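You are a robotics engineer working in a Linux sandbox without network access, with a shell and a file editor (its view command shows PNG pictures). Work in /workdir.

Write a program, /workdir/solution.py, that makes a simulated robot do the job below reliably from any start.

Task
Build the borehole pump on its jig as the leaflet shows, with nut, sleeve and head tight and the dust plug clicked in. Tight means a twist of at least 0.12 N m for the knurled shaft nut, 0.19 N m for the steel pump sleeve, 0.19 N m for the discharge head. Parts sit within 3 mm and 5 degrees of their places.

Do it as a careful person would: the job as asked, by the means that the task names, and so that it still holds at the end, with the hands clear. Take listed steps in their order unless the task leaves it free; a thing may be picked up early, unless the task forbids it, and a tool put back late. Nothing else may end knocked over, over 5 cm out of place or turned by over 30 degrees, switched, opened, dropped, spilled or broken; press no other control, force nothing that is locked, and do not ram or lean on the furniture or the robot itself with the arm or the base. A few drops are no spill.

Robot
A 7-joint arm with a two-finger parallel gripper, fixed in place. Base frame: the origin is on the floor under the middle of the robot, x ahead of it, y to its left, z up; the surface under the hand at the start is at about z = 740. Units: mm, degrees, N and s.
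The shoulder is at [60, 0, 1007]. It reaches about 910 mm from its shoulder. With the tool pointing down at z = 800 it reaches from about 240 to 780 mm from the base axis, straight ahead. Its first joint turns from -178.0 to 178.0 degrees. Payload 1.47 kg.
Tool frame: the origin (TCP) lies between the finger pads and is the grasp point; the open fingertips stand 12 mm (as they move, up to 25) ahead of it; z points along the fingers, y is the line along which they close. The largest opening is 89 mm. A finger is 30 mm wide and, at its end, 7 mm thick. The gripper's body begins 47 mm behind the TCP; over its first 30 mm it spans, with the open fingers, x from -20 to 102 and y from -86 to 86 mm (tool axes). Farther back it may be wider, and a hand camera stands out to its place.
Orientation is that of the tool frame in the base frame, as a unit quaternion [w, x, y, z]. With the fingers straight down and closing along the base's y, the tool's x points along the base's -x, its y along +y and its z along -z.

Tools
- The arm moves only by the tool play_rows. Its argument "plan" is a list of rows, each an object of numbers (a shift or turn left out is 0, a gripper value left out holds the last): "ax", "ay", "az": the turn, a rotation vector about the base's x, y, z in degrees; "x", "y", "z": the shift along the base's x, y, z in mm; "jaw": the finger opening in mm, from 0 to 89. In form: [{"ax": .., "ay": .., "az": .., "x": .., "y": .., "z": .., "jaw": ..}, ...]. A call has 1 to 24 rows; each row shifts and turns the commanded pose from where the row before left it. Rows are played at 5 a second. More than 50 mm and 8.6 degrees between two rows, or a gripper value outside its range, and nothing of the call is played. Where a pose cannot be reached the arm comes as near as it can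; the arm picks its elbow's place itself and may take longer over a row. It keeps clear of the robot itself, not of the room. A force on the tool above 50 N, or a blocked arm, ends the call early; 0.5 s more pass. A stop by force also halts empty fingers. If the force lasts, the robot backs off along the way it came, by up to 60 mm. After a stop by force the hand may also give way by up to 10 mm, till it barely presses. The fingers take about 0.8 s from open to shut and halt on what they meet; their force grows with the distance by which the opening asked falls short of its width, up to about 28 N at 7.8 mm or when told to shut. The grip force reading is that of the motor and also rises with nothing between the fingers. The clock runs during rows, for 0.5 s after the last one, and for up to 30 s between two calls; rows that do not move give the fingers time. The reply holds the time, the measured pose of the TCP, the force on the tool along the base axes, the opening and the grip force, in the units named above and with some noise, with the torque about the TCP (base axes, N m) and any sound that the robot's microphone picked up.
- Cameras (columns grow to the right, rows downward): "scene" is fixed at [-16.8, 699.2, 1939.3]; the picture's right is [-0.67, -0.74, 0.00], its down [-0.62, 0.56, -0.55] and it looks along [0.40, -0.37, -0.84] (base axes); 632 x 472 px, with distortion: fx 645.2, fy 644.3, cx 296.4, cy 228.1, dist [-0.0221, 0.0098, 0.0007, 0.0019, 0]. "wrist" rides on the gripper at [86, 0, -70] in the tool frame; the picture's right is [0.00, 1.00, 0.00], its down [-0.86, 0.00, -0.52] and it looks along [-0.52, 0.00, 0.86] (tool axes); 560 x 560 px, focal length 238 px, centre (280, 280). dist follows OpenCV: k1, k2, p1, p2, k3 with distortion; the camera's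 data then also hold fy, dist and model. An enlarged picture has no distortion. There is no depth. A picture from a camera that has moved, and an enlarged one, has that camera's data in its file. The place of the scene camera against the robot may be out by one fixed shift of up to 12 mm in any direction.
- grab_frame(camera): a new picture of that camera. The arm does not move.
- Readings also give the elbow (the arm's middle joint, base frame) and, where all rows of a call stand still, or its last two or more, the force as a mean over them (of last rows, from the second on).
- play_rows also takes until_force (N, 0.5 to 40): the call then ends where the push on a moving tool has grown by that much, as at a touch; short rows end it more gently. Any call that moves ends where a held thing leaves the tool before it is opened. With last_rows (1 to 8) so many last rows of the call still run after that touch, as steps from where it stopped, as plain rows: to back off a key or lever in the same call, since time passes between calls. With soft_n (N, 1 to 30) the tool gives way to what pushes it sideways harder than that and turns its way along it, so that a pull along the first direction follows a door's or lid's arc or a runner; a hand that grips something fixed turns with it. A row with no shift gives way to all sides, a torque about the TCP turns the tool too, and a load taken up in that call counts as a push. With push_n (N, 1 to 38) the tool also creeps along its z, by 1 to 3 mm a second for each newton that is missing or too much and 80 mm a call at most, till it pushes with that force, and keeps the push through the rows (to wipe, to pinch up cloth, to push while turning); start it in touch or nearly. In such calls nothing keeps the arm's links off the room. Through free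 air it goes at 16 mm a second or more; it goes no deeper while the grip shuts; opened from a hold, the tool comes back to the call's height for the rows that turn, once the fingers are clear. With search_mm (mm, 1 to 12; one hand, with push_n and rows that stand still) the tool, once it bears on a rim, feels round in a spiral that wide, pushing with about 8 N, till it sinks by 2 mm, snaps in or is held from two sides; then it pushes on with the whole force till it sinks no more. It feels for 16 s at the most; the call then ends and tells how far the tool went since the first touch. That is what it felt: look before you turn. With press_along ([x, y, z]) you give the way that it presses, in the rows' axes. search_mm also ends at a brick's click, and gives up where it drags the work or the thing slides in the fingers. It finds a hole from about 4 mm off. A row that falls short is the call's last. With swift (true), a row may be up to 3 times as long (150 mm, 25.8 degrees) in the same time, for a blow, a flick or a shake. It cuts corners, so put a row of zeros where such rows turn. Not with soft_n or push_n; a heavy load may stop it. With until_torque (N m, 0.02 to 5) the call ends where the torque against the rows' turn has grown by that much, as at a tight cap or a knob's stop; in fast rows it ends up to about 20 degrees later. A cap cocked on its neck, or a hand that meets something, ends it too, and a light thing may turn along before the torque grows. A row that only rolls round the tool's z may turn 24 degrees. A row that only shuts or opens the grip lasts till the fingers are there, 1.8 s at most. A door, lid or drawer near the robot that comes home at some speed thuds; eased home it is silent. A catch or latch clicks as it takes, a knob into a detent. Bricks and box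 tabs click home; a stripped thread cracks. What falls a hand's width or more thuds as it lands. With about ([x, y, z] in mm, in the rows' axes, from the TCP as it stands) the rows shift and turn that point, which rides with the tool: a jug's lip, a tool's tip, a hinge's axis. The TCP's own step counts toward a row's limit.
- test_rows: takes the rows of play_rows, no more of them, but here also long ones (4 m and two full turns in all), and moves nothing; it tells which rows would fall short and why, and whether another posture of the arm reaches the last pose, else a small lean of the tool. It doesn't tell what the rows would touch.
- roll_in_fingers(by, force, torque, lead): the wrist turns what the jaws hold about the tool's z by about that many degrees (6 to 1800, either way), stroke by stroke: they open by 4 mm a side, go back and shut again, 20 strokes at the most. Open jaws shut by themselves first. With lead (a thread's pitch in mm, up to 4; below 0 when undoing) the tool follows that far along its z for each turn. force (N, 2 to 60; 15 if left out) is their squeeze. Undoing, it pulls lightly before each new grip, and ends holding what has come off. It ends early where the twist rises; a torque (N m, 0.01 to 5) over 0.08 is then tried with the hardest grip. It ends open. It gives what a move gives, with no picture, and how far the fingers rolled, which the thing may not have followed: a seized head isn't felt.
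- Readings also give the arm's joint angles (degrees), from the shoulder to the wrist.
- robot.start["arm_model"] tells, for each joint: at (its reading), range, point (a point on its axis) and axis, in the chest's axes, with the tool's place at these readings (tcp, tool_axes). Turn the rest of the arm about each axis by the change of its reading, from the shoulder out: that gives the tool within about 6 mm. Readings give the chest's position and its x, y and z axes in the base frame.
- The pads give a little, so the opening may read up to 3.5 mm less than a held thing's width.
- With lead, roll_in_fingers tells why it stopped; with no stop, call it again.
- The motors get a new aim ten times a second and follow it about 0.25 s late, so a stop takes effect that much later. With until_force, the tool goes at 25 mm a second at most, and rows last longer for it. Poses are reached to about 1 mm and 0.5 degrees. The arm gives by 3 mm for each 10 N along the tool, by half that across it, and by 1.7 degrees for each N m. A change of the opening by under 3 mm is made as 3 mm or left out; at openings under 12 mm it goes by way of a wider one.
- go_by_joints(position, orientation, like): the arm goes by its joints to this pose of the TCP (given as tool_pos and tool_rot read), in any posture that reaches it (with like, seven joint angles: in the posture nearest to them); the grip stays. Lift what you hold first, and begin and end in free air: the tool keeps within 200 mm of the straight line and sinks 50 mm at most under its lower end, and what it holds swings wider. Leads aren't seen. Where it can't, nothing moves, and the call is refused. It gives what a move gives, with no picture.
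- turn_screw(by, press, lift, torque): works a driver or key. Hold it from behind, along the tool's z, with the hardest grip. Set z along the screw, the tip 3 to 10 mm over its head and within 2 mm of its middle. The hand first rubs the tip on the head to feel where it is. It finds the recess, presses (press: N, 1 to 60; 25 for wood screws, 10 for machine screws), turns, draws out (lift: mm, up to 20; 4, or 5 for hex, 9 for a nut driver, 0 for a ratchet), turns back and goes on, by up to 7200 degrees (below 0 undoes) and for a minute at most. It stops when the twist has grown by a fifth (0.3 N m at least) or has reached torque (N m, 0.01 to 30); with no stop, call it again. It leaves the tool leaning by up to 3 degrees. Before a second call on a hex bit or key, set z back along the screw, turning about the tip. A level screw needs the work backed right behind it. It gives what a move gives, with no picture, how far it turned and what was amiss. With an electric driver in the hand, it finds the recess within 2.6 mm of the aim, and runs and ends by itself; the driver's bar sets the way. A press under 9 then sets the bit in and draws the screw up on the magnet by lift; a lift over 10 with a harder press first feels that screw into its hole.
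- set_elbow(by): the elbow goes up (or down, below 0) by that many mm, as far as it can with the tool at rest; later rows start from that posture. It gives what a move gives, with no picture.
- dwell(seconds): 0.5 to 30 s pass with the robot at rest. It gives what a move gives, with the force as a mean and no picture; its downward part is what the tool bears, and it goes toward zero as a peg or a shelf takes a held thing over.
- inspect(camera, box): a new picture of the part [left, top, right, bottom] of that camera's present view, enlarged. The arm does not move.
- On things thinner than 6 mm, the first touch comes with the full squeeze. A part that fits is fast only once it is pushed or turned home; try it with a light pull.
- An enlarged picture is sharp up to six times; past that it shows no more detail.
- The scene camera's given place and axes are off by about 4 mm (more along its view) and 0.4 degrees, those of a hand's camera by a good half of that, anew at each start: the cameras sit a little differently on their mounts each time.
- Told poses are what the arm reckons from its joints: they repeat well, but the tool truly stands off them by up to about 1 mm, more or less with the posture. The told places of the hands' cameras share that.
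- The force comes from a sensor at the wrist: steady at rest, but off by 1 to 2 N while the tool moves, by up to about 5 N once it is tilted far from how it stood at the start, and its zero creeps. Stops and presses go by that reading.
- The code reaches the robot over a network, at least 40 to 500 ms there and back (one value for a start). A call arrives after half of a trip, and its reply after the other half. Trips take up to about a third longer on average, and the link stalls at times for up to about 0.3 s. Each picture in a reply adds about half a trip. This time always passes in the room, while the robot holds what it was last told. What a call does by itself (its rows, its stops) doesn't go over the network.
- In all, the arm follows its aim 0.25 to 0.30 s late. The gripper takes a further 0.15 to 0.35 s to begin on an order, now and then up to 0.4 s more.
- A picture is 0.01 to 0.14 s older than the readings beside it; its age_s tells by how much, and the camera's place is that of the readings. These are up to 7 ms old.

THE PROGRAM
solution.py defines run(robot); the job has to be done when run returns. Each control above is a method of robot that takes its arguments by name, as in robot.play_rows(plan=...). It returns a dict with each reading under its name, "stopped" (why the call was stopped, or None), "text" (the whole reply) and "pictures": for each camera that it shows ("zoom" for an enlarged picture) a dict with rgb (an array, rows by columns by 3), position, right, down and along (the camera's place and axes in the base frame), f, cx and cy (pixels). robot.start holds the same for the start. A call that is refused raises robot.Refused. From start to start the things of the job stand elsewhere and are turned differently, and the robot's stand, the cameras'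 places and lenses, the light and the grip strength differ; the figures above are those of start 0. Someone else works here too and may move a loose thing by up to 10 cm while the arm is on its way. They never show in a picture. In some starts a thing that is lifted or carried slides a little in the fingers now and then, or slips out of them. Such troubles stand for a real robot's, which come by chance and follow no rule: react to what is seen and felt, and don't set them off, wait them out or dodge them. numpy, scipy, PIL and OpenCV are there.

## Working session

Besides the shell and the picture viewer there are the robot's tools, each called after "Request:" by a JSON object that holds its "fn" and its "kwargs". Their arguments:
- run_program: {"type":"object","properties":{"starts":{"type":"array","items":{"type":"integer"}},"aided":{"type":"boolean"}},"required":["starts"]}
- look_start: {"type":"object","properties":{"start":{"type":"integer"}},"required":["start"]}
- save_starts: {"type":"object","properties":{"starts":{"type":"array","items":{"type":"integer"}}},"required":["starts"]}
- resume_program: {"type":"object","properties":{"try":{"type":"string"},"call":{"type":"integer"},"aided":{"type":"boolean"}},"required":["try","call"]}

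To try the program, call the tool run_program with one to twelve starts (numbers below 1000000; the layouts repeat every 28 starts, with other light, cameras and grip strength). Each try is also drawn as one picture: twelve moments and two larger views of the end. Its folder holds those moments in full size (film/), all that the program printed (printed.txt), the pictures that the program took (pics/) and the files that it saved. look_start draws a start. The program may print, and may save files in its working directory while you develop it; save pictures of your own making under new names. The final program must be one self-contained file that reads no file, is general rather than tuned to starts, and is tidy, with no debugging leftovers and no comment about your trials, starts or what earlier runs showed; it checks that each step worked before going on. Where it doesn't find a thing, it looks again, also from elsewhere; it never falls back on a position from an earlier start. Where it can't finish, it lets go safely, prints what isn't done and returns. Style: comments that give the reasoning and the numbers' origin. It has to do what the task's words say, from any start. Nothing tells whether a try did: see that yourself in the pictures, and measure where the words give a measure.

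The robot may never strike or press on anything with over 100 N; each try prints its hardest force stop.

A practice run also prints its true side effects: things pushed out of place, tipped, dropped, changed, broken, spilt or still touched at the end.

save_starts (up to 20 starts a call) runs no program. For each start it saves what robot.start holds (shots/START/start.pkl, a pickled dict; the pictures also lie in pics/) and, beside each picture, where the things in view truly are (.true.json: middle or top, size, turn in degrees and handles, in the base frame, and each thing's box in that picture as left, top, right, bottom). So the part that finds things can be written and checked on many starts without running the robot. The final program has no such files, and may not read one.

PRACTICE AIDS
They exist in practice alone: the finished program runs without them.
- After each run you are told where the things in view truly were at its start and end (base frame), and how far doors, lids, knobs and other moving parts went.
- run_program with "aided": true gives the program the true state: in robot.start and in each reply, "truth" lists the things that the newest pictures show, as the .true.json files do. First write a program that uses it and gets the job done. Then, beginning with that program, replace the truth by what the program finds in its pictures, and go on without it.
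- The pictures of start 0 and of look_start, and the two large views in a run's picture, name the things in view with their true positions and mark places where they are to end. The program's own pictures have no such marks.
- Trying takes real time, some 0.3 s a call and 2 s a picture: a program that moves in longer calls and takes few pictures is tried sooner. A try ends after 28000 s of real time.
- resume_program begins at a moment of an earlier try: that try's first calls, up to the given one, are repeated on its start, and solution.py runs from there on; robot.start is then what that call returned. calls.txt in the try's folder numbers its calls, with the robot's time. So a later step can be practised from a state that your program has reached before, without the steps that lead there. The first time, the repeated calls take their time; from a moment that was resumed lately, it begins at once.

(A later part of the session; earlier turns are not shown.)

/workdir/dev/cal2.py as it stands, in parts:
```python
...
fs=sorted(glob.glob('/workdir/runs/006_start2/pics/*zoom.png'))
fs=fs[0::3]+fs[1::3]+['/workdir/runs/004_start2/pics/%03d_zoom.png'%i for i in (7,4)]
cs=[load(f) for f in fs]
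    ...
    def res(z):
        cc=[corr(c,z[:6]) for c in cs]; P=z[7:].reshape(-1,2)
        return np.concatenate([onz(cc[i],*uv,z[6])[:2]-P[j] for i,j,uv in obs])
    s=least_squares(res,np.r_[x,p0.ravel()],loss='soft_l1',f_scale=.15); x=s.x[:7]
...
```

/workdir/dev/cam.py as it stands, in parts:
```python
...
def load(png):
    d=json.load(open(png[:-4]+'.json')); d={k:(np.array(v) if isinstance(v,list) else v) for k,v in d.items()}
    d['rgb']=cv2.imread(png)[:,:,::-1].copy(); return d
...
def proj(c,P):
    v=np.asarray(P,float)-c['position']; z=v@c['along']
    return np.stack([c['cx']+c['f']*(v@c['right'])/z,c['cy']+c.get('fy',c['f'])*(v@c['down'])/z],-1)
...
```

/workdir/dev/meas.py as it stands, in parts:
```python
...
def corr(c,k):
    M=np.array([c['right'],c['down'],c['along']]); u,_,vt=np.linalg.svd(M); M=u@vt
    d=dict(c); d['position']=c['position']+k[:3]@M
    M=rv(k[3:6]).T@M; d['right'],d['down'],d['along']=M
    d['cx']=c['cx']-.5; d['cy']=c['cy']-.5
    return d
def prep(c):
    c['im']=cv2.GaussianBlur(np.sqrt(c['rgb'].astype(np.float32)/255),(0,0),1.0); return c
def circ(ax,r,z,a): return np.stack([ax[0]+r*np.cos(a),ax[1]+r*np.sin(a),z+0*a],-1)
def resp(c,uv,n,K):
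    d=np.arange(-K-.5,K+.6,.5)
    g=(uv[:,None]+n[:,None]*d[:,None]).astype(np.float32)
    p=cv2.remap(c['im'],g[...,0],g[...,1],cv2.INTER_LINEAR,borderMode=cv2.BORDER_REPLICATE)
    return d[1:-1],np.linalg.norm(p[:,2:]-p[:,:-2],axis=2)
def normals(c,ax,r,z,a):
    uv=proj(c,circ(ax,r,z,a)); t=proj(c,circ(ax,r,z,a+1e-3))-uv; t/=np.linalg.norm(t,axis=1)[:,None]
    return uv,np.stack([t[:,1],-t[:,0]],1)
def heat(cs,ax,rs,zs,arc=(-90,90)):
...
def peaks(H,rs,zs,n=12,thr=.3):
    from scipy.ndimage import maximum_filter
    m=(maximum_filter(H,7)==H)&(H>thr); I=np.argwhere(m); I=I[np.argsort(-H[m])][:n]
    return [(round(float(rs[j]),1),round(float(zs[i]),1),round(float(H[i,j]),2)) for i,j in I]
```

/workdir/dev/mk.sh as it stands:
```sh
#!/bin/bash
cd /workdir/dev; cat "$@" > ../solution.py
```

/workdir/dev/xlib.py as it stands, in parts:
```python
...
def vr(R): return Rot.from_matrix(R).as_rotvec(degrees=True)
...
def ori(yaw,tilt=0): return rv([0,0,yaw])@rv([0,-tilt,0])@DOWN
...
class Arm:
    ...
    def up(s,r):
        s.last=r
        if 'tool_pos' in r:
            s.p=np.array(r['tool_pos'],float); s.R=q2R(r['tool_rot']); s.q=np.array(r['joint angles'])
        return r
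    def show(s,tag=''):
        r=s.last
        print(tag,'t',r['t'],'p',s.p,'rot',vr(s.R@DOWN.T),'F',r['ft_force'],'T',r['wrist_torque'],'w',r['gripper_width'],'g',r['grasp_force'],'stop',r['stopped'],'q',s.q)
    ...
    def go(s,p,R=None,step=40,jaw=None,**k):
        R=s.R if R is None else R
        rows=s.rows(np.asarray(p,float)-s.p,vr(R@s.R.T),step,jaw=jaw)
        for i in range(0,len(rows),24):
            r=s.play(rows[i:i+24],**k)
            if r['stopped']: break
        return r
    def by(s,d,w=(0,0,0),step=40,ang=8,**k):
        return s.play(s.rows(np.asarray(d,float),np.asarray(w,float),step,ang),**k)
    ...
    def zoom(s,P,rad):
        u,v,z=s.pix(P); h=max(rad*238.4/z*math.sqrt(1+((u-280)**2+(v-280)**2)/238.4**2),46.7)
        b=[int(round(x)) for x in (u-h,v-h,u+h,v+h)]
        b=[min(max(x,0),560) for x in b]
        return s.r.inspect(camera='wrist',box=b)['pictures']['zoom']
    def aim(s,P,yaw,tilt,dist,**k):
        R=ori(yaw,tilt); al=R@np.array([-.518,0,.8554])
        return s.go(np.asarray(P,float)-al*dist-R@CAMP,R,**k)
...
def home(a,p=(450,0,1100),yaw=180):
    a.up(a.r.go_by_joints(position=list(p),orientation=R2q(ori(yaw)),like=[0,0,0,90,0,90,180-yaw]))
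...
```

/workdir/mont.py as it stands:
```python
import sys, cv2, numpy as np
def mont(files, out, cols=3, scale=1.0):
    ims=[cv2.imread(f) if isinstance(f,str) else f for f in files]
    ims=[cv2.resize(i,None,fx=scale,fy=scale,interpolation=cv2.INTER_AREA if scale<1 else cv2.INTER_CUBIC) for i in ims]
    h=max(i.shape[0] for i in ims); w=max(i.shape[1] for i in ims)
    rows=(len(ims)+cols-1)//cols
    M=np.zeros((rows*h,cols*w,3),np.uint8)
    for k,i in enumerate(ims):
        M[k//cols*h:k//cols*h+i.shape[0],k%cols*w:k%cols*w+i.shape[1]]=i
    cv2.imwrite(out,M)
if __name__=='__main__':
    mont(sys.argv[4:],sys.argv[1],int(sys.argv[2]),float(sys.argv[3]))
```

View /tmp/a.png

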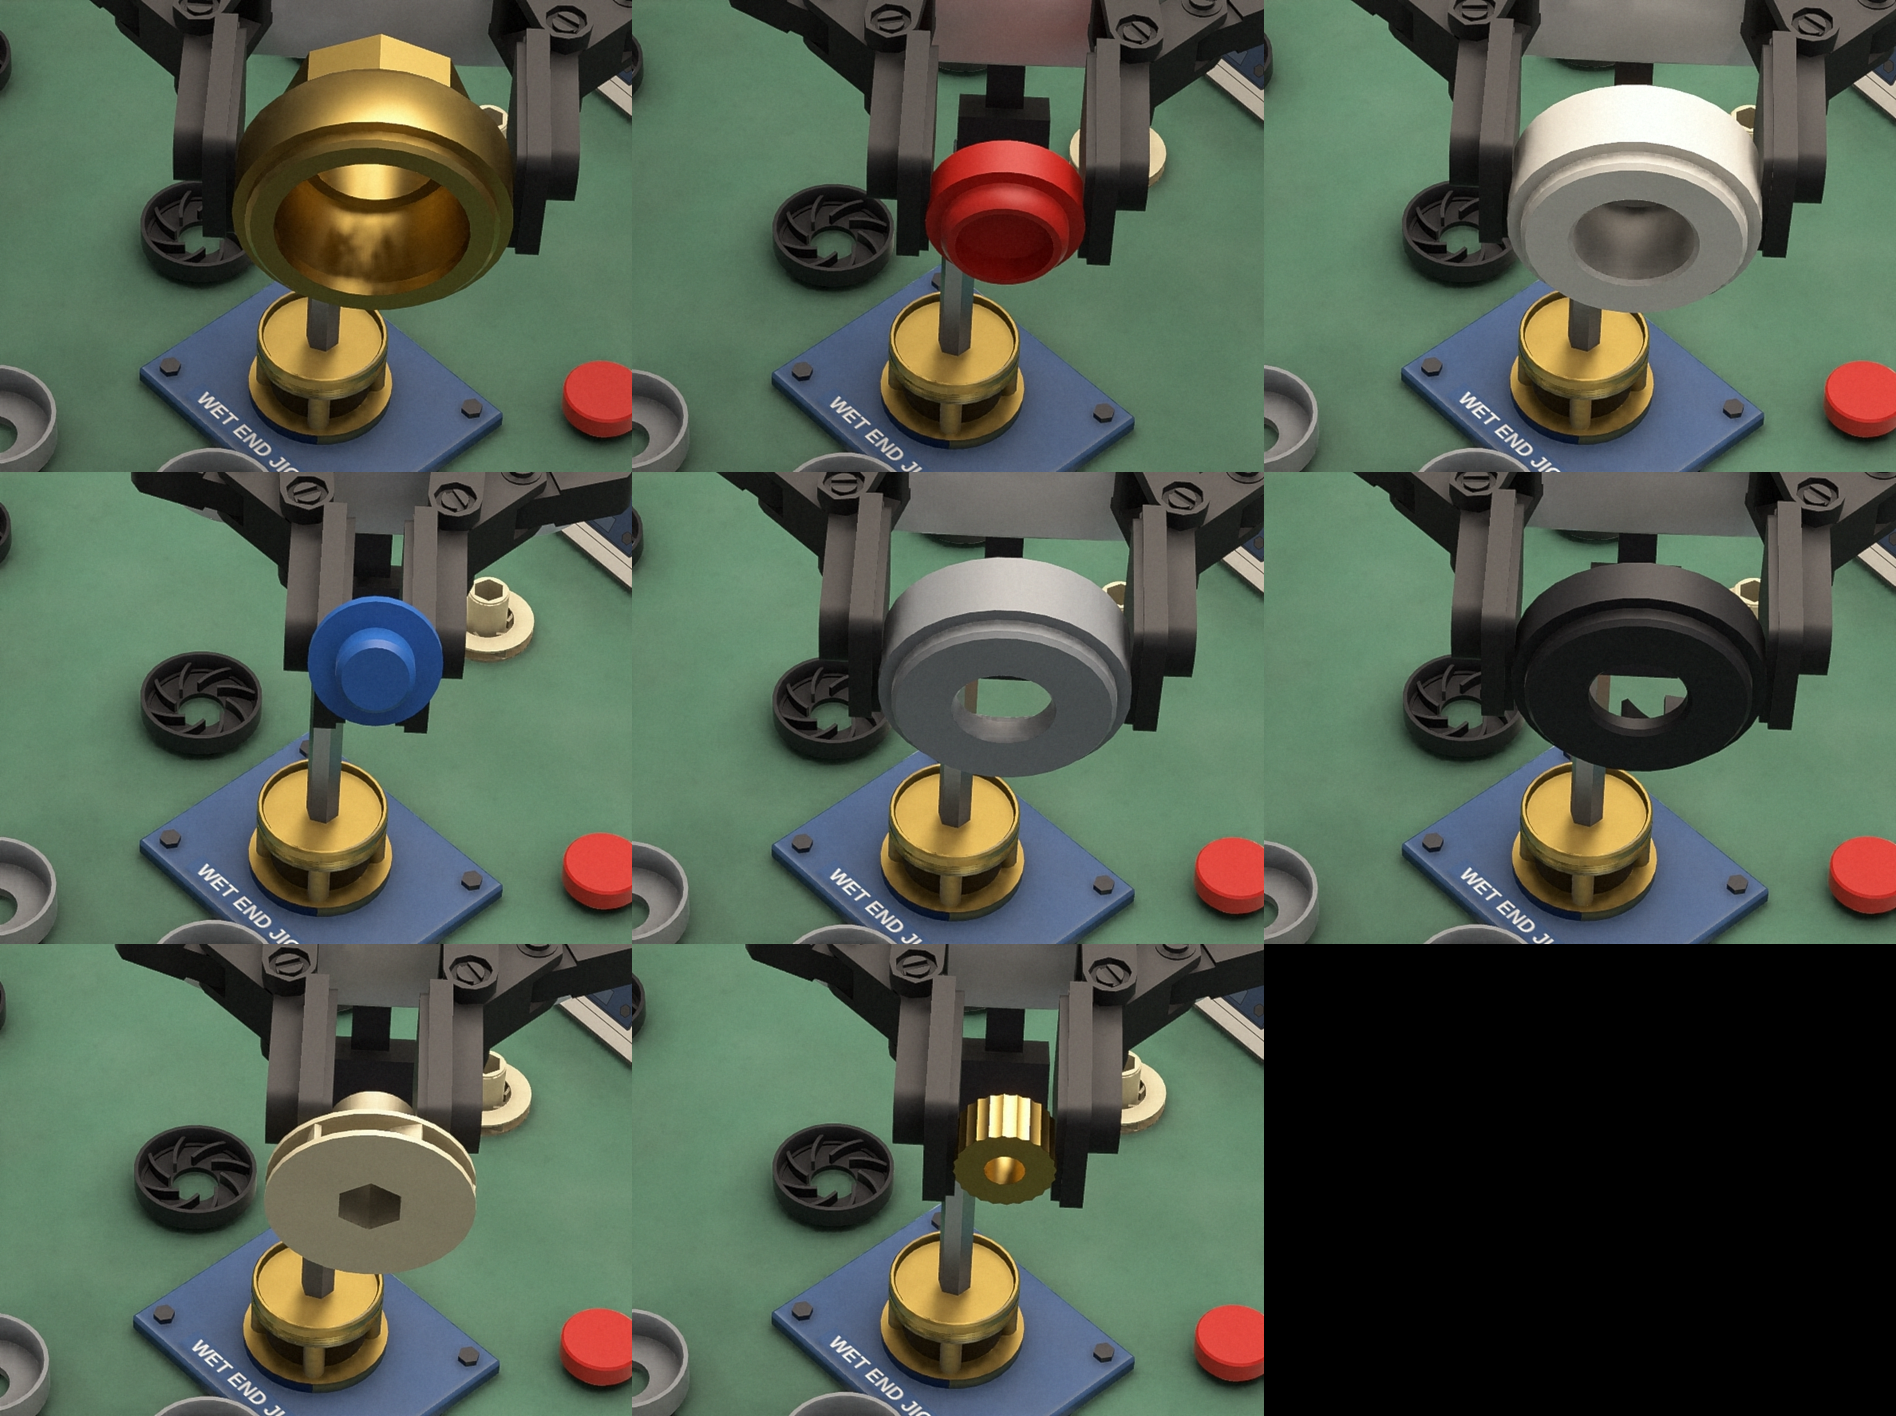

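View /tmp/b.png

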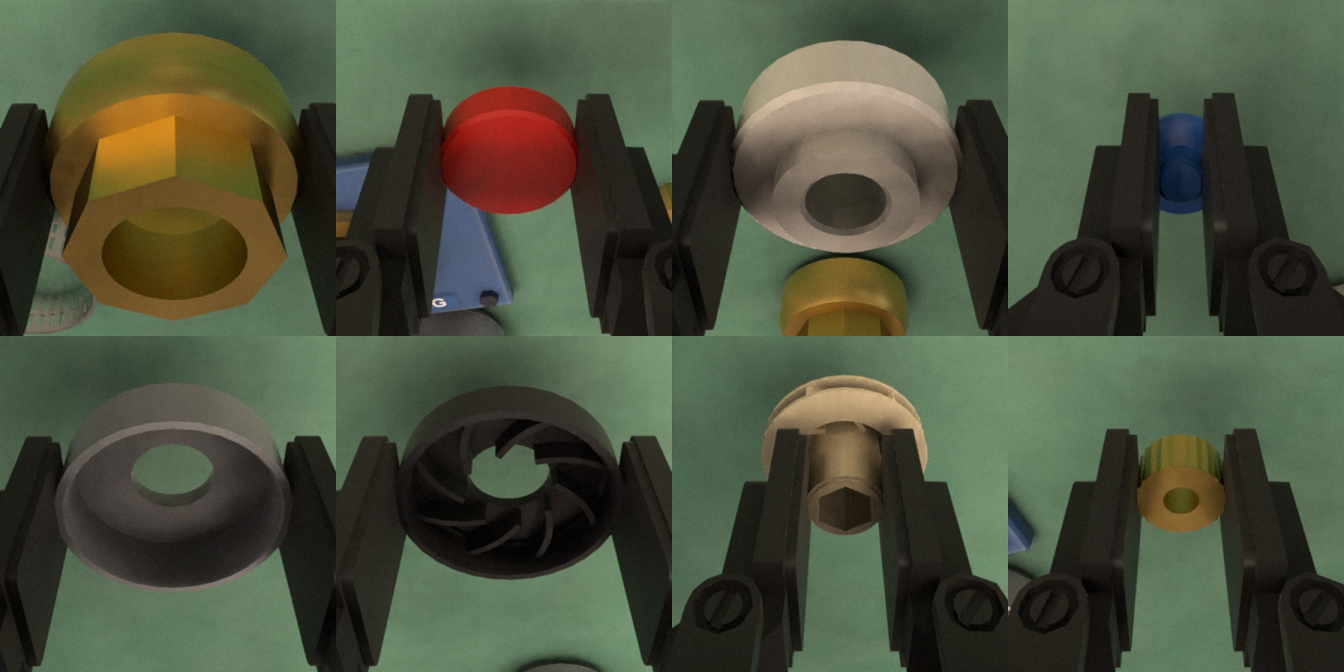

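```bash
cd /workdir/dev; sed -i "s#for i in (7,4)\]#for i in (7,4)]+['/workdir/runs/007_start2/pics/%03d_zoom.png'%i for i in (5,8)]*3#; s#np.concatenate(\[onz(cc\[i\],\*uv,z\[6\])\[:2\]-P\[j\] for i,j,uv in obs\])#np.concatenate([(proj(cc[i],np.r_[P[j],z[6]])-uv)/cc[i]['f']*250 for i,j,uv in obs])#" cal2.py; python3 cal2.py | sed -n '4p;26,30p'
cat > prof.py <<'E'
from meas import *
k=np.load('k2.npy')[:6]
def L(run,i): return prep(corr(load('/workdir/runs/%03d_start2/pics/%03d_zoom.png'%(run,i)),k))
def axis(cs,ax,r,z):
    a=np.radians(np.arange(0,360,4.)); out=[]
    for c in cs:
        g=np.arange(-3,3,.05); X,Y=np.meshgrid(g,g); ax=np.array(ax,float)
        uv,n=normals(c,ax,r,z,a); d,s=resp(c,uv,n,50); s=np.tanh(s/.05)
        jx=((proj(c,circ(ax+[1,0],r,z,a))-uv)*n).sum(1); jy=((proj(c,circ(ax+[0,1],r,z,a))-uv)*n).sum(1)
        D=X[...,None]*jx+Y[...,None]*jy; I=np.clip(np.round((D-d[0])*2).astype(int),0,len(d)-1)
        S=s[np.arange(len(a)),I].mean(-1); i=np.unravel_index(S.argmax(),S.shape); out.append(ax+[X[i],Y[i]])
    return np.array(out)
if __name__=='__main__':
  for name,cs,ax,r,z in (('screen',[L(3,11),L(3,13)],(436,-210),30,758),('seat',[L(3,18),L(3,20)],(599,-410),16,769),('poppet',[L(3,27)],(712,-398),14,751),('nut',[L(3,33),L(3,35)],(592,-188),4,752),('bowl',[L(3,40),L(3,42)],(450,443),27,758.5),('imp',[L(3,47),L(3,50)],(365,214),22,747.5),
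     ('head',[L(4,24),L(7,17)],(487,-325),15,778),('plug',[L(4,34),L(7,45)],(680,-134),16,757),('diff',[L(4,44),L(4,39)],(603,213),27,754)):
    A=axis(cs,ax,r,z); print(name,A.ravel())
    rs=np.arange(2,32,.15); zs=np.arange(738,z+16,.15)
    for c,ax in zip(cs,A):
        print('  near',peaks(heat([c],ax,rs,zs,(-80,80)),rs,zs-740,7,.45)); print('  far ',peaks(heat([c],ax,rs,zs,(100,260)),rs,zs-740,6,.45))
E
python3 prof.py
```

```text
125 [ -1.8    0.53   0.69  -0.19   0.12   0.89 747.89] 0.13819713408196677 [0.11 0.18 0.95 0.03 0.02 0.08 0.2 ]
23 5 [0.02 0.04] [0.04 0.01]
24 5 [ 0.02 -0.05] [0.05 0.01]
25 5 [-0.   -0.05] [0.03 0.01]
26 5 [ 0.02 -0.05] [0.05 0.01]
27 5 [-0.   -0.05] [0.03 0.01]
screen [ 434.3  -209.45  434.1  -209.5 ]
  near [(28.2, 18.7, 0.97), (28.1, 17.9, 0.95), (30.5, 20.0, 0.88), (30.0, 18.2, 0.86), (29.7, 9.8, 0.74), (27.9, 13.0, 0.74), (28.2, 13.6, 0.74)]
  far  [(26.9, 21.5, 0.92), (28.1, 19.7, 0.91), (30.8, 0.2, 0.86), (29.9, 1.4, 0.86), (29.6, 2.2, 0.86), (31.4, -0.5, 0.85)]
  near [(28.4, 18.1, 0.91), (2.0, 31.4, 0.8), (3.2, 18.7, 0.79), (30.2, 18.2, 0.79), (3.2, 25.0, 0.76), (2.1, 0.4, 0.73), (26.6, 15.8, 0.71)]
  far  [(29.3, 18.4, 0.94), (26.0, 20.2, 0.81), (26.6, 19.9, 0.8), (2.1, 30.4, 0.79), (23.3, 21.4, 0.75), (3.3, 27.4, 0.71)]
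seat [ 599.15 -409.6   598.55 -409.45]
  near [(8.9, 28.1, 1.0), (27.3, 20.6, 0.99), (16.2, 29.5, 0.96), (2.1, 16.0, 0.91), (10.1, 31.0, 0.9), (27.2, 3.8, 0.88), (27.3, 4.6, 0.88)]
  far  [(8.9, 28.7, 1.0), (27.3, 20.9, 0.98), (10.1, 29.5, 0.94), (9.0, 22.4, 0.94), (26.0, 23.0, 0.89), (2.0, 19.1, 0.83)]
  near [(9.2, 28.4, 1.0), (27.3, 20.3, 1.0), (2.0, 24.5, 0.99), (15.9, 28.7, 0.97), (27.2, 3.7, 0.96), (2.0, 32.6, 0.93), (2.0, 36.7, 0.93)]
  far  [(8.9, 28.0, 1.0), (2.1, 31.4, 0.99), (15.8, 29.5, 0.99), (2.0, 35.6, 0.98), (2.0, 23.3, 0.95), (6.8, 29.3, 0.93)]
poppet [ 711.   -396.55]
  near [(14.1, 11.0, 0.99), (5.9, 11.9, 0.99), (7.8, 0.5, 0.97), (13.8, 7.7, 0.96), (6.2, 23.3, 0.96), (2.0, 20.8, 0.93), (2.0, 3.1, 0.91)]
  far  [(5.3, 24.1, 0.99), (2.1, 25.9, 0.94), (2.0, 1.3, 0.86), (2.0, 19.3, 0.81), (2.0, 7.7, 0.77), (14.1, 11.2, 0.73)]
nut [ 591.35 -187.5   591.1  -187.9 ]
  near [(4.2, 11.9, 1.0), (11.0, 11.9, 1.0), (2.0, 7.4, 0.95), (11.0, -0.1, 0.85), (3.8, -2.0, 0.67), (7.2, 4.3, 0.65), (7.8, 5.6, 0.63)]
  far  [(4.2, 12.1, 1.0), (11.0, 11.9, 1.0), (2.1, 16.0, 0.93), (2.0, 4.1, 0.84), (2.6, 24.7, 0.69), (6.8, 18.7, 0.64)]
  near [(4.4, 12.1, 1.0), (10.8, 11.9, 0.99), (2.0, 10.4, 0.98), (10.8, -0.2, 0.91), (2.0, 6.7, 0.82), (2.0, 18.1, 0.78), (2.0, 14.8, 0.74)]
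  far  [(4.4, 11.9, 1.0), (2.0, 13.4, 0.99), (10.7, 12.1, 0.97), (2.1, 16.6, 0.87), (2.0, 5.0, 0.84), (2.0, 8.9, 0.78)]
bowl [449.35 444.2  450.   444.35]
  near [(10.2, 2.0, 0.85), (11.0, 3.8, 0.78), (25.4, 16.0, 0.76), (28.4, 3.1, 0.75), (27.5, 1.0, 0.74), (27.2, 0.1, 0.74), (28.5, 18.5, 0.73)]
  far  [(10.4, 3.8, 0.91), (25.1, 18.2, 0.9), (11.0, 2.5, 0.89), (26.3, 16.4, 0.82), (23.9, 19.9, 0.82), (28.5, 16.3, 0.82)]
  near [(2.0, 2.0, 0.92), (2.0, 3.5, 0.9), (3.2, 30.2, 0.89), (2.0, 10.6, 0.86), (4.5, 3.7, 0.85), (26.7, 17.9, 0.84), (26.4, 17.2, 0.82)]
  far  [(2.0, 9.1, 0.97), (25.2, 18.4, 0.95), (10.4, 4.3, 0.95), (27.2, 18.5, 0.94), (3.5, 28.6, 0.91), (2.1, 28.4, 0.91)]
imp [363.7  213.   363.   212.05]
  near [(22.2, 8.0, 1.0), (2.0, 16.6, 1.0), (13.1, 7.9, 0.99), (22.2, 0.8, 0.94), (2.9, 18.2, 0.93), (8.1, 23.2, 0.9), (4.1, 20.5, 0.89)]
  far  [(22.2, 8.0, 1.0), (2.0, 7.7, 0.75), (2.7, 6.5, 0.75), (7.8, 23.3, 0.73), (9.2, 21.5, 0.69), (9.9, 20.3, 0.68)]
  near [(22.2, 7.7, 1.0), (2.1, 22.7, 1.0), (12.8, 7.4, 1.0), (21.6, 5.9, 0.94), (2.3, 20.5, 0.93), (7.1, 22.9, 0.93), (2.0, 21.5, 0.93)]
  far  [(2.0, 19.1, 0.9), (3.0, 19.6, 0.9), (3.6, 19.3, 0.89), (2.0, -1.6, 0.85), (3.0, 20.6, 0.79), (21.6, 8.3, 0.79)]
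head [ 487.2  -324.75  486.95 -325.65]
  near [(2.1, 32.2, 0.99), (2.0, 28.1, 0.98), (2.0, 44.0, 0.97), (30.3, 2.5, 0.94), (29.9, -0.5, 0.92), (13.7, 37.7, 0.9), (12.2, 36.8, 0.88)]
  far  [(2.0, 43.1, 1.0), (13.7, 38.5, 0.99), (11.7, 39.4, 0.95), (2.0, 31.0, 0.95), (2.1, 45.7, 0.95), (2.3, 53.9, 0.92)]
  near [(2.0, 19.0, 0.82), (12.8, 36.4, 0.81), (12.0, 35.0, 0.77), (11.0, 33.4, 0.7), (2.0, 2.9, 0.7), (3.9, 22.1, 0.69), (4.7, 23.3, 0.69)]
  far  [(12.0, 41.0, 0.8), (2.0, 52.4, 0.77), (10.2, 43.3, 0.72), (3.2, 51.2, 0.72), (9.5, 44.0, 0.71), (15.5, 37.0, 0.7)]
plug [ 680.1  -134.4   680.55 -132.05]
  near [(17.1, 16.0, 0.99), (17.0, 7.0, 0.96), (2.0, 25.0, 0.95), (2.0, 7.1, 0.86), (16.1, 17.0, 0.81), (4.2, -2.0, 0.78), (14.1, 14.0, 0.74)]
  far  [(16.4, 16.9, 1.0), (2.0, 23.9, 0.98), (2.0, 5.6, 0.85), (11.6, 19.6, 0.8), (5.7, 22.3, 0.8), (6.5, 22.0, 0.79)]
  near [(17.1, 5.8, 0.97), (17.3, 15.2, 0.92), (15.0, 0.4, 0.72), (14.4, 9.1, 0.58), (19.8, 12.4, 0.57), (19.5, 20.3, 0.55), (19.8, 20.9, 0.54)]
  far  [(17.1, 15.4, 1.0), (5.3, 31.9, 0.62), (11.1, 23.9, 0.61), (10.5, 24.8, 0.61), (6.2, 30.5, 0.6), (4.5, 32.8, 0.6)]
diff [601.9  215.45 600.   213.35]
  near [(2.0, -1.4, 0.91), (2.0, 26.2, 0.91), (2.0, 5.8, 0.9), (26.9, -1.1, 0.9), (2.1, 17.3, 0.84), (2.0, 9.7, 0.83), (4.1, -0.1, 0.81)]
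  far  [(27.5, 13.6, 1.0), (10.4, 3.2, 0.98), (2.4, 4.3, 0.96), (2.0, 25.1, 0.96), (4.4, 3.2, 0.95), (6.5, 2.0, 0.95)]
  near [(28.1, -2.0, 0.91), (27.2, 3.5, 0.87), (27.3, 1.9, 0.86), (27.0, 5.5, 0.86), (26.9, 10.3, 0.81), (26.6, 19.4, 0.71), (26.4, 24.4, 0.69)]
  far  [(27.0, -2.0, 0.95), (26.9, -1.3, 0.95), (26.4, 0.7, 0.93), (25.5, 4.6, 0.88), (25.2, 5.8, 0.87), (24.5, 8.9, 0.84)]
```

```bash
cd /workdir/dev; cat > e6.py <<'E'
def run(robot):
    a=Arm(robot); home(a)
    P=np.array([560,-50,1000.]); R=ori(180,-45)
    def e(tag): print(tag,a.p-P,vr(a.R@R.T),a.q[[0,2,4,5]])
    a.go(P,R); e('go')
    for i in range(2): a.up(robot.dwell(seconds=.5)); e('dwell')
    for i in range(4):
        a.go(P,R); e('corr'); a.up(robot.dwell(seconds=.5)); e('   dwell')
    for i in range(3):
        a.by([0,0,0]); e('zero')
    for d in (.2,.2,.2,-.2,-.2,-.2):
        a.by([d,0,0]); e('x%+.1f'%d)
    for i in range(5):
        a.by([0,0,-10],step=5); e('down')
    for i in range(3):
        a.by([0,0,-5],step=5,until_force=5); e('downF')
    print(robot.test_rows(plan=[dict(x=500.)])['text']); r=robot.test_rows(plan=[dict(x=50.)]); print({k:v for k,v in r.items()})
    a.go([560,-100,1020],ori(180))
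    c=np.array([710,-227,770.]); u=np.array([math.cos(math.radians(20)),math.sin(math.radians(20)),0])
    a.go([560,-270,1000],ori(100)); a.go([540,-290,950],ori(20))
    a.aim(c-u*75,20,20,170); a.by([0,0,0]); a.zoom(c-u*65,45)
    a.go([600,-250,1000],ori(100)); a.go([650,-230,960],ori(190))
    a.go([690,-235,890],ori(200,-10)); a.by([0,0,0]); a.show(); a.zoom(c+u*65,45); a.zoom(c,110)
    a.go([760,-210,860],ori(200,-12)); a.by([0,0,0]); a.show(); a.zoom(c+u*65,45)
E
./mk.sh xlib.py e6.py
```

```text
(no output)
```

Request:
{"fn": "run_program", "kwargs": {"starts": [2]}}

```text
start 2: the program ran to its end; ended at 59 s after 46 calls; force stops 0; side effects: none; picture: runs/009_start2/film.png
truly, at the start (base frame, mm): suction screen middle [436.0, -210.0, 749.0], turned -39.0 degrees; stage bowl middle [517.0, -71.0, 749.0], turned 144.0 degrees; stage impeller middle [753.0, 9.0, 752.0], turned 134.0 degrees; stage diffuser middle [603.0, 213.0, 747.0], turned 169.0 degrees; stage bowl middle [477.0, 23.0, 749.0], turned -27.0 degrees; stage impeller middle [572.0, 308.0, 752.0], turned -68.0 degrees; stage diffuser middle [618.0, 53.0, 747.0], turned 101.0 degrees; stage bowl middle [450.0, 443.0, 749.0], turned -63.0 degrees; stage impeller middle [365.0, 214.0, 752.0], turned 125.0 degrees; stage diffuser middle [757.0, 117.0, 747.0], turned -96.0 degrees; stage bowl middle [442.0, 119.0, 749.0], turned 103.0 degrees; stage impeller middle [457.0, 348.0, 752.0], turned 135.0 degrees; stage diffuser middle [685.0, 357.0, 747.0], turned 169.0 degrees; valve seat middle [599.0, -410.0, 755.0], turned 133.0 degrees; valve poppet middle [712.0, -398.0, 752.0], turned -169.0 degrees; knurled shaft nut middle [592.0, -188.0, 746.0],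 turned -10.0 degrees
truly, at the end (base frame, mm): suction screen middle [436.0, -210.0, 749.0], turned -39.0 degrees; stage bowl middle [517.0, -71.0, 749.0], turned 144.0 degrees; stage impeller middle [753.0, 9.0, 752.0], turned 134.0 degrees; stage bowl middle [477.0, 23.0, 749.0], turned -27.0 degrees; stage diffuser middle [618.0, 53.0, 747.0], turned 101.0 degrees; stage impeller middle [365.0, 214.0, 752.0], turned 125.0 degrees; stage diffuser middle [757.0, 117.0, 747.0], turned -96.0 degrees; stage bowl middle [442.0, 119.0, 749.0], turned 103.0 degrees; stage diffuser middle [685.0, 357.0, 747.0], turned 169.0 degrees; valve seat middle [599.0, -410.0, 755.0], turned 133.0 degrees; valve poppet middle [712.0, -398.0, 752.0], turned -169.0 degrees; knurled shaft nut middle [592.0, -188.0, 746.0], turned -10.0 degrees; steel pump sleeve middle [741.0, -317.0, 770.0], turned -168.0 degrees; discharge head middle [486.0, -325.0, 759.0], turned -150.0 degrees; red dust plug middle [680.0, -133.0, 748.0], turned -162.0 degrees; leaflet middle [932.0, 155.0, 873.0], turned -95.0 degrees
.2 -14.3   9.1   2.3]
dwell [-0.4 -0.1  0.5] [-0.11  0.33 -0.04] [  9.2 -14.3   9.1   2. ]
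dwell [-0.3 -0.1  0.6] [-0.11  0.18 -0.04] [  9.2 -14.3   9.1   2. ]
corr [ 0.3 -0.7 -0.3] [-0.11  0.18 -0.04] [  9.6 -14.7   9.4   1.8]
   dwell [ 0.2 -0.7 -0.4] [-0.21  0.33 -0.09] [  9.6 -14.7   9.4   1.8]
corr [0.  0.  0.4] [ 0.19 -0.03  0.45] [ 11.9 -16.8  10.7   1.6]
   dwell [0.  0.  0.3] [ 0.19 -0.03  0.45] [ 11.9 -16.8  10.7   1.6]
corr [-0.1  0.1  0.2] [-0.11 -0.39 -0.04] [ 10.2 -15.1   9.8   0.7]
   dwell [-0.1  0.2  0.2] [-0.11 -0.54 -0.04] [ 10.2 -15.1   9.8   0.7]
corr [-0.1  0.2 -0.7] [ 0.21 -0.13  0.09] [ 10.8 -15.7  10.2   1.3]
   dwell [-0.1  0.1 -0.7] [ 0.21 -0.13  0.09] [ 10.8 -15.7  10.2   1.3]
zero [-0.1  0.1 -0.7] [ 0.21 -0.13  0.09] [ 10.8 -15.6  10.2   1.3]
zero [-0.1  0.1 -0.7] [ 0.21 -0.13  0.09] [ 10.8 -15.7  10.2   1.3]
zero [-0.1  0.1 -0.7] [ 0.21 -0.13  0.09] [ 10.8 -15.7  10.2   1.3]
x+0.2 [-0.1  0.1 -0.7] [ 0.21 -0.13  0.09] [ 10.8 -15.6  10.2   1.3]
x+0.2 [-0.1  0.1 -0.7] [ 0.21 -0.13  0.09] [ 10.8 -15.7  10.2   1.3]
x+0.2 [-0.1  0.1 -0.7] [ 0.21 -0.13  0.09] [ 10.8 -15.7  10.2   1.3]
x-0.2 [-0.1  0.1 -0.7] [ 0.21 -0.13  0.09] [ 10.8 -15.7  10.2   1.3]
x-0.2 [-0.1  0.1 -0.7] [ 0.21 -0.13  0.09] [ 10.8 -15.7  10.2   1.3]
x-0.2 [-0.1  0.1 -0.7] [ 0.21 -0.13  0.09] [ 10.8 -15.6  10.2   1.3]
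down [  0.    0.3 -10.8] [ 0.15 -0.03 -0.06] [ 13.1 -17.7  11.5  -0.7]
down [ -0.3   0.4 -20.7] [ 0.26 -0.03 -0.02] [ 16.5 -20.7  13.   -2.7]
down [ -0.1   0.2 -30.8] [ 0.26 -0.03 -0.02] [ 21.2 -25.   14.6  -4.8]
down [ -0.3  -0.3 -40.1] [-0.06  0.33 -0.15] [ 24.5 -28.   15.6  -6.2]
down [  0.2   0.  -50.8] [-0.11  0.33 -0.04] [ 33.3 -36.5  16.1  -8.5]
downF [  0.2   0.  -54.8] [-0.17  0.33 -0.19] [ 37.1 -40.4  15.9  -9.4]
downF [  0.    0.2 -60.1] [-0.17  0.33 -0.19] [ 42.1 -45.5  15.  -10.5]
downF [  0.1  -0.3 -65.6] [-0.17  0.33 -0.19] [ 47.8 -51.6  13.5 -11.7]
would fall short: row 1 (row 1: joint 1 at its end (1 is at the shoulder); short by 127.0 mm and 0.0 degrees; no clear posture reaches the last pose from here)
{'stopped': None, 'text': 'every row is in reach', 'every row is in reach': '', 'pictures': {}}
 t 54.6 p [ 690.3 -234.7  889.5] rot [  14.13    2.27 -159.32] F [-0.1, 0.2, 0.2] T [-0.03, -0.01, 0.0] w 88.8 g 0.0 stop None q [-19.7  38.4  -3.8  77.7  10.8  56.8 -48.1]
 t 58.9 p [ 759.6 -210.6  859.7] rot [  16.08    3.09 -159.13] F [0.0, 0.0, 0.4] T [0.0, 0.0, 0.0] w 88.8 g 0.1 stop None q [-17.5  54.3  -2.5  55.8  10.7  61.3 -43.4]
```

```bash
cd /workdir; head -12 runs/009_start2/printed.txt; python3 mont.py /tmp/a.png 4 .8 runs/009_start2/pics/*zoom.png
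```

```text
go [-0.4  0.   0.7] [-0.15  0.33  0.06] [  9.2 -14.3   9.1   2.3]
dwell [-0.4 -0.1  0.5] [-0.11  0.33 -0.04] [  9.2 -14.3   9.1   2. ]
dwell [-0.3 -0.1  0.6] [-0.11  0.18 -0.04] [  9.2 -14.3   9.1   2. ]
corr [ 0.3 -0.7 -0.3] [-0.11  0.18 -0.04] [  9.6 -14.7   9.4   1.8]
   dwell [ 0.2 -0.7 -0.4] [-0.21  0.33 -0.09] [  9.6 -14.7   9.4   1.8]
corr [0.  0.  0.4] [ 0.19 -0.03  0.45] [ 11.9 -16.8  10.7   1.6]
   dwell [0.  0.  0.3] [ 0.19 -0.03  0.45] [ 11.9 -16.8  10.7   1.6]
corr [-0.1  0.1  0.2] [-0.11 -0.39 -0.04] [ 10.2 -15.1   9.8   0.7]
   dwell [-0.1  0.2  0.2] [-0.11 -0.54 -0.04] [ 10.2 -15.1   9.8   0.7]
corr [-0.1  0.2 -0.7] [ 0.21 -0.13  0.09] [ 10.8 -15.7  10.2   1.3]
   dwell [-0.1  0.1 -0.7] [ 0.21 -0.13  0.09] [ 10.8 -15.7  10.2   1.3]
zero [-0.1  0.1 -0.7] [ 0.21 -0.13  0.09] [ 10.8 -15.6  10.2   1.3]
```

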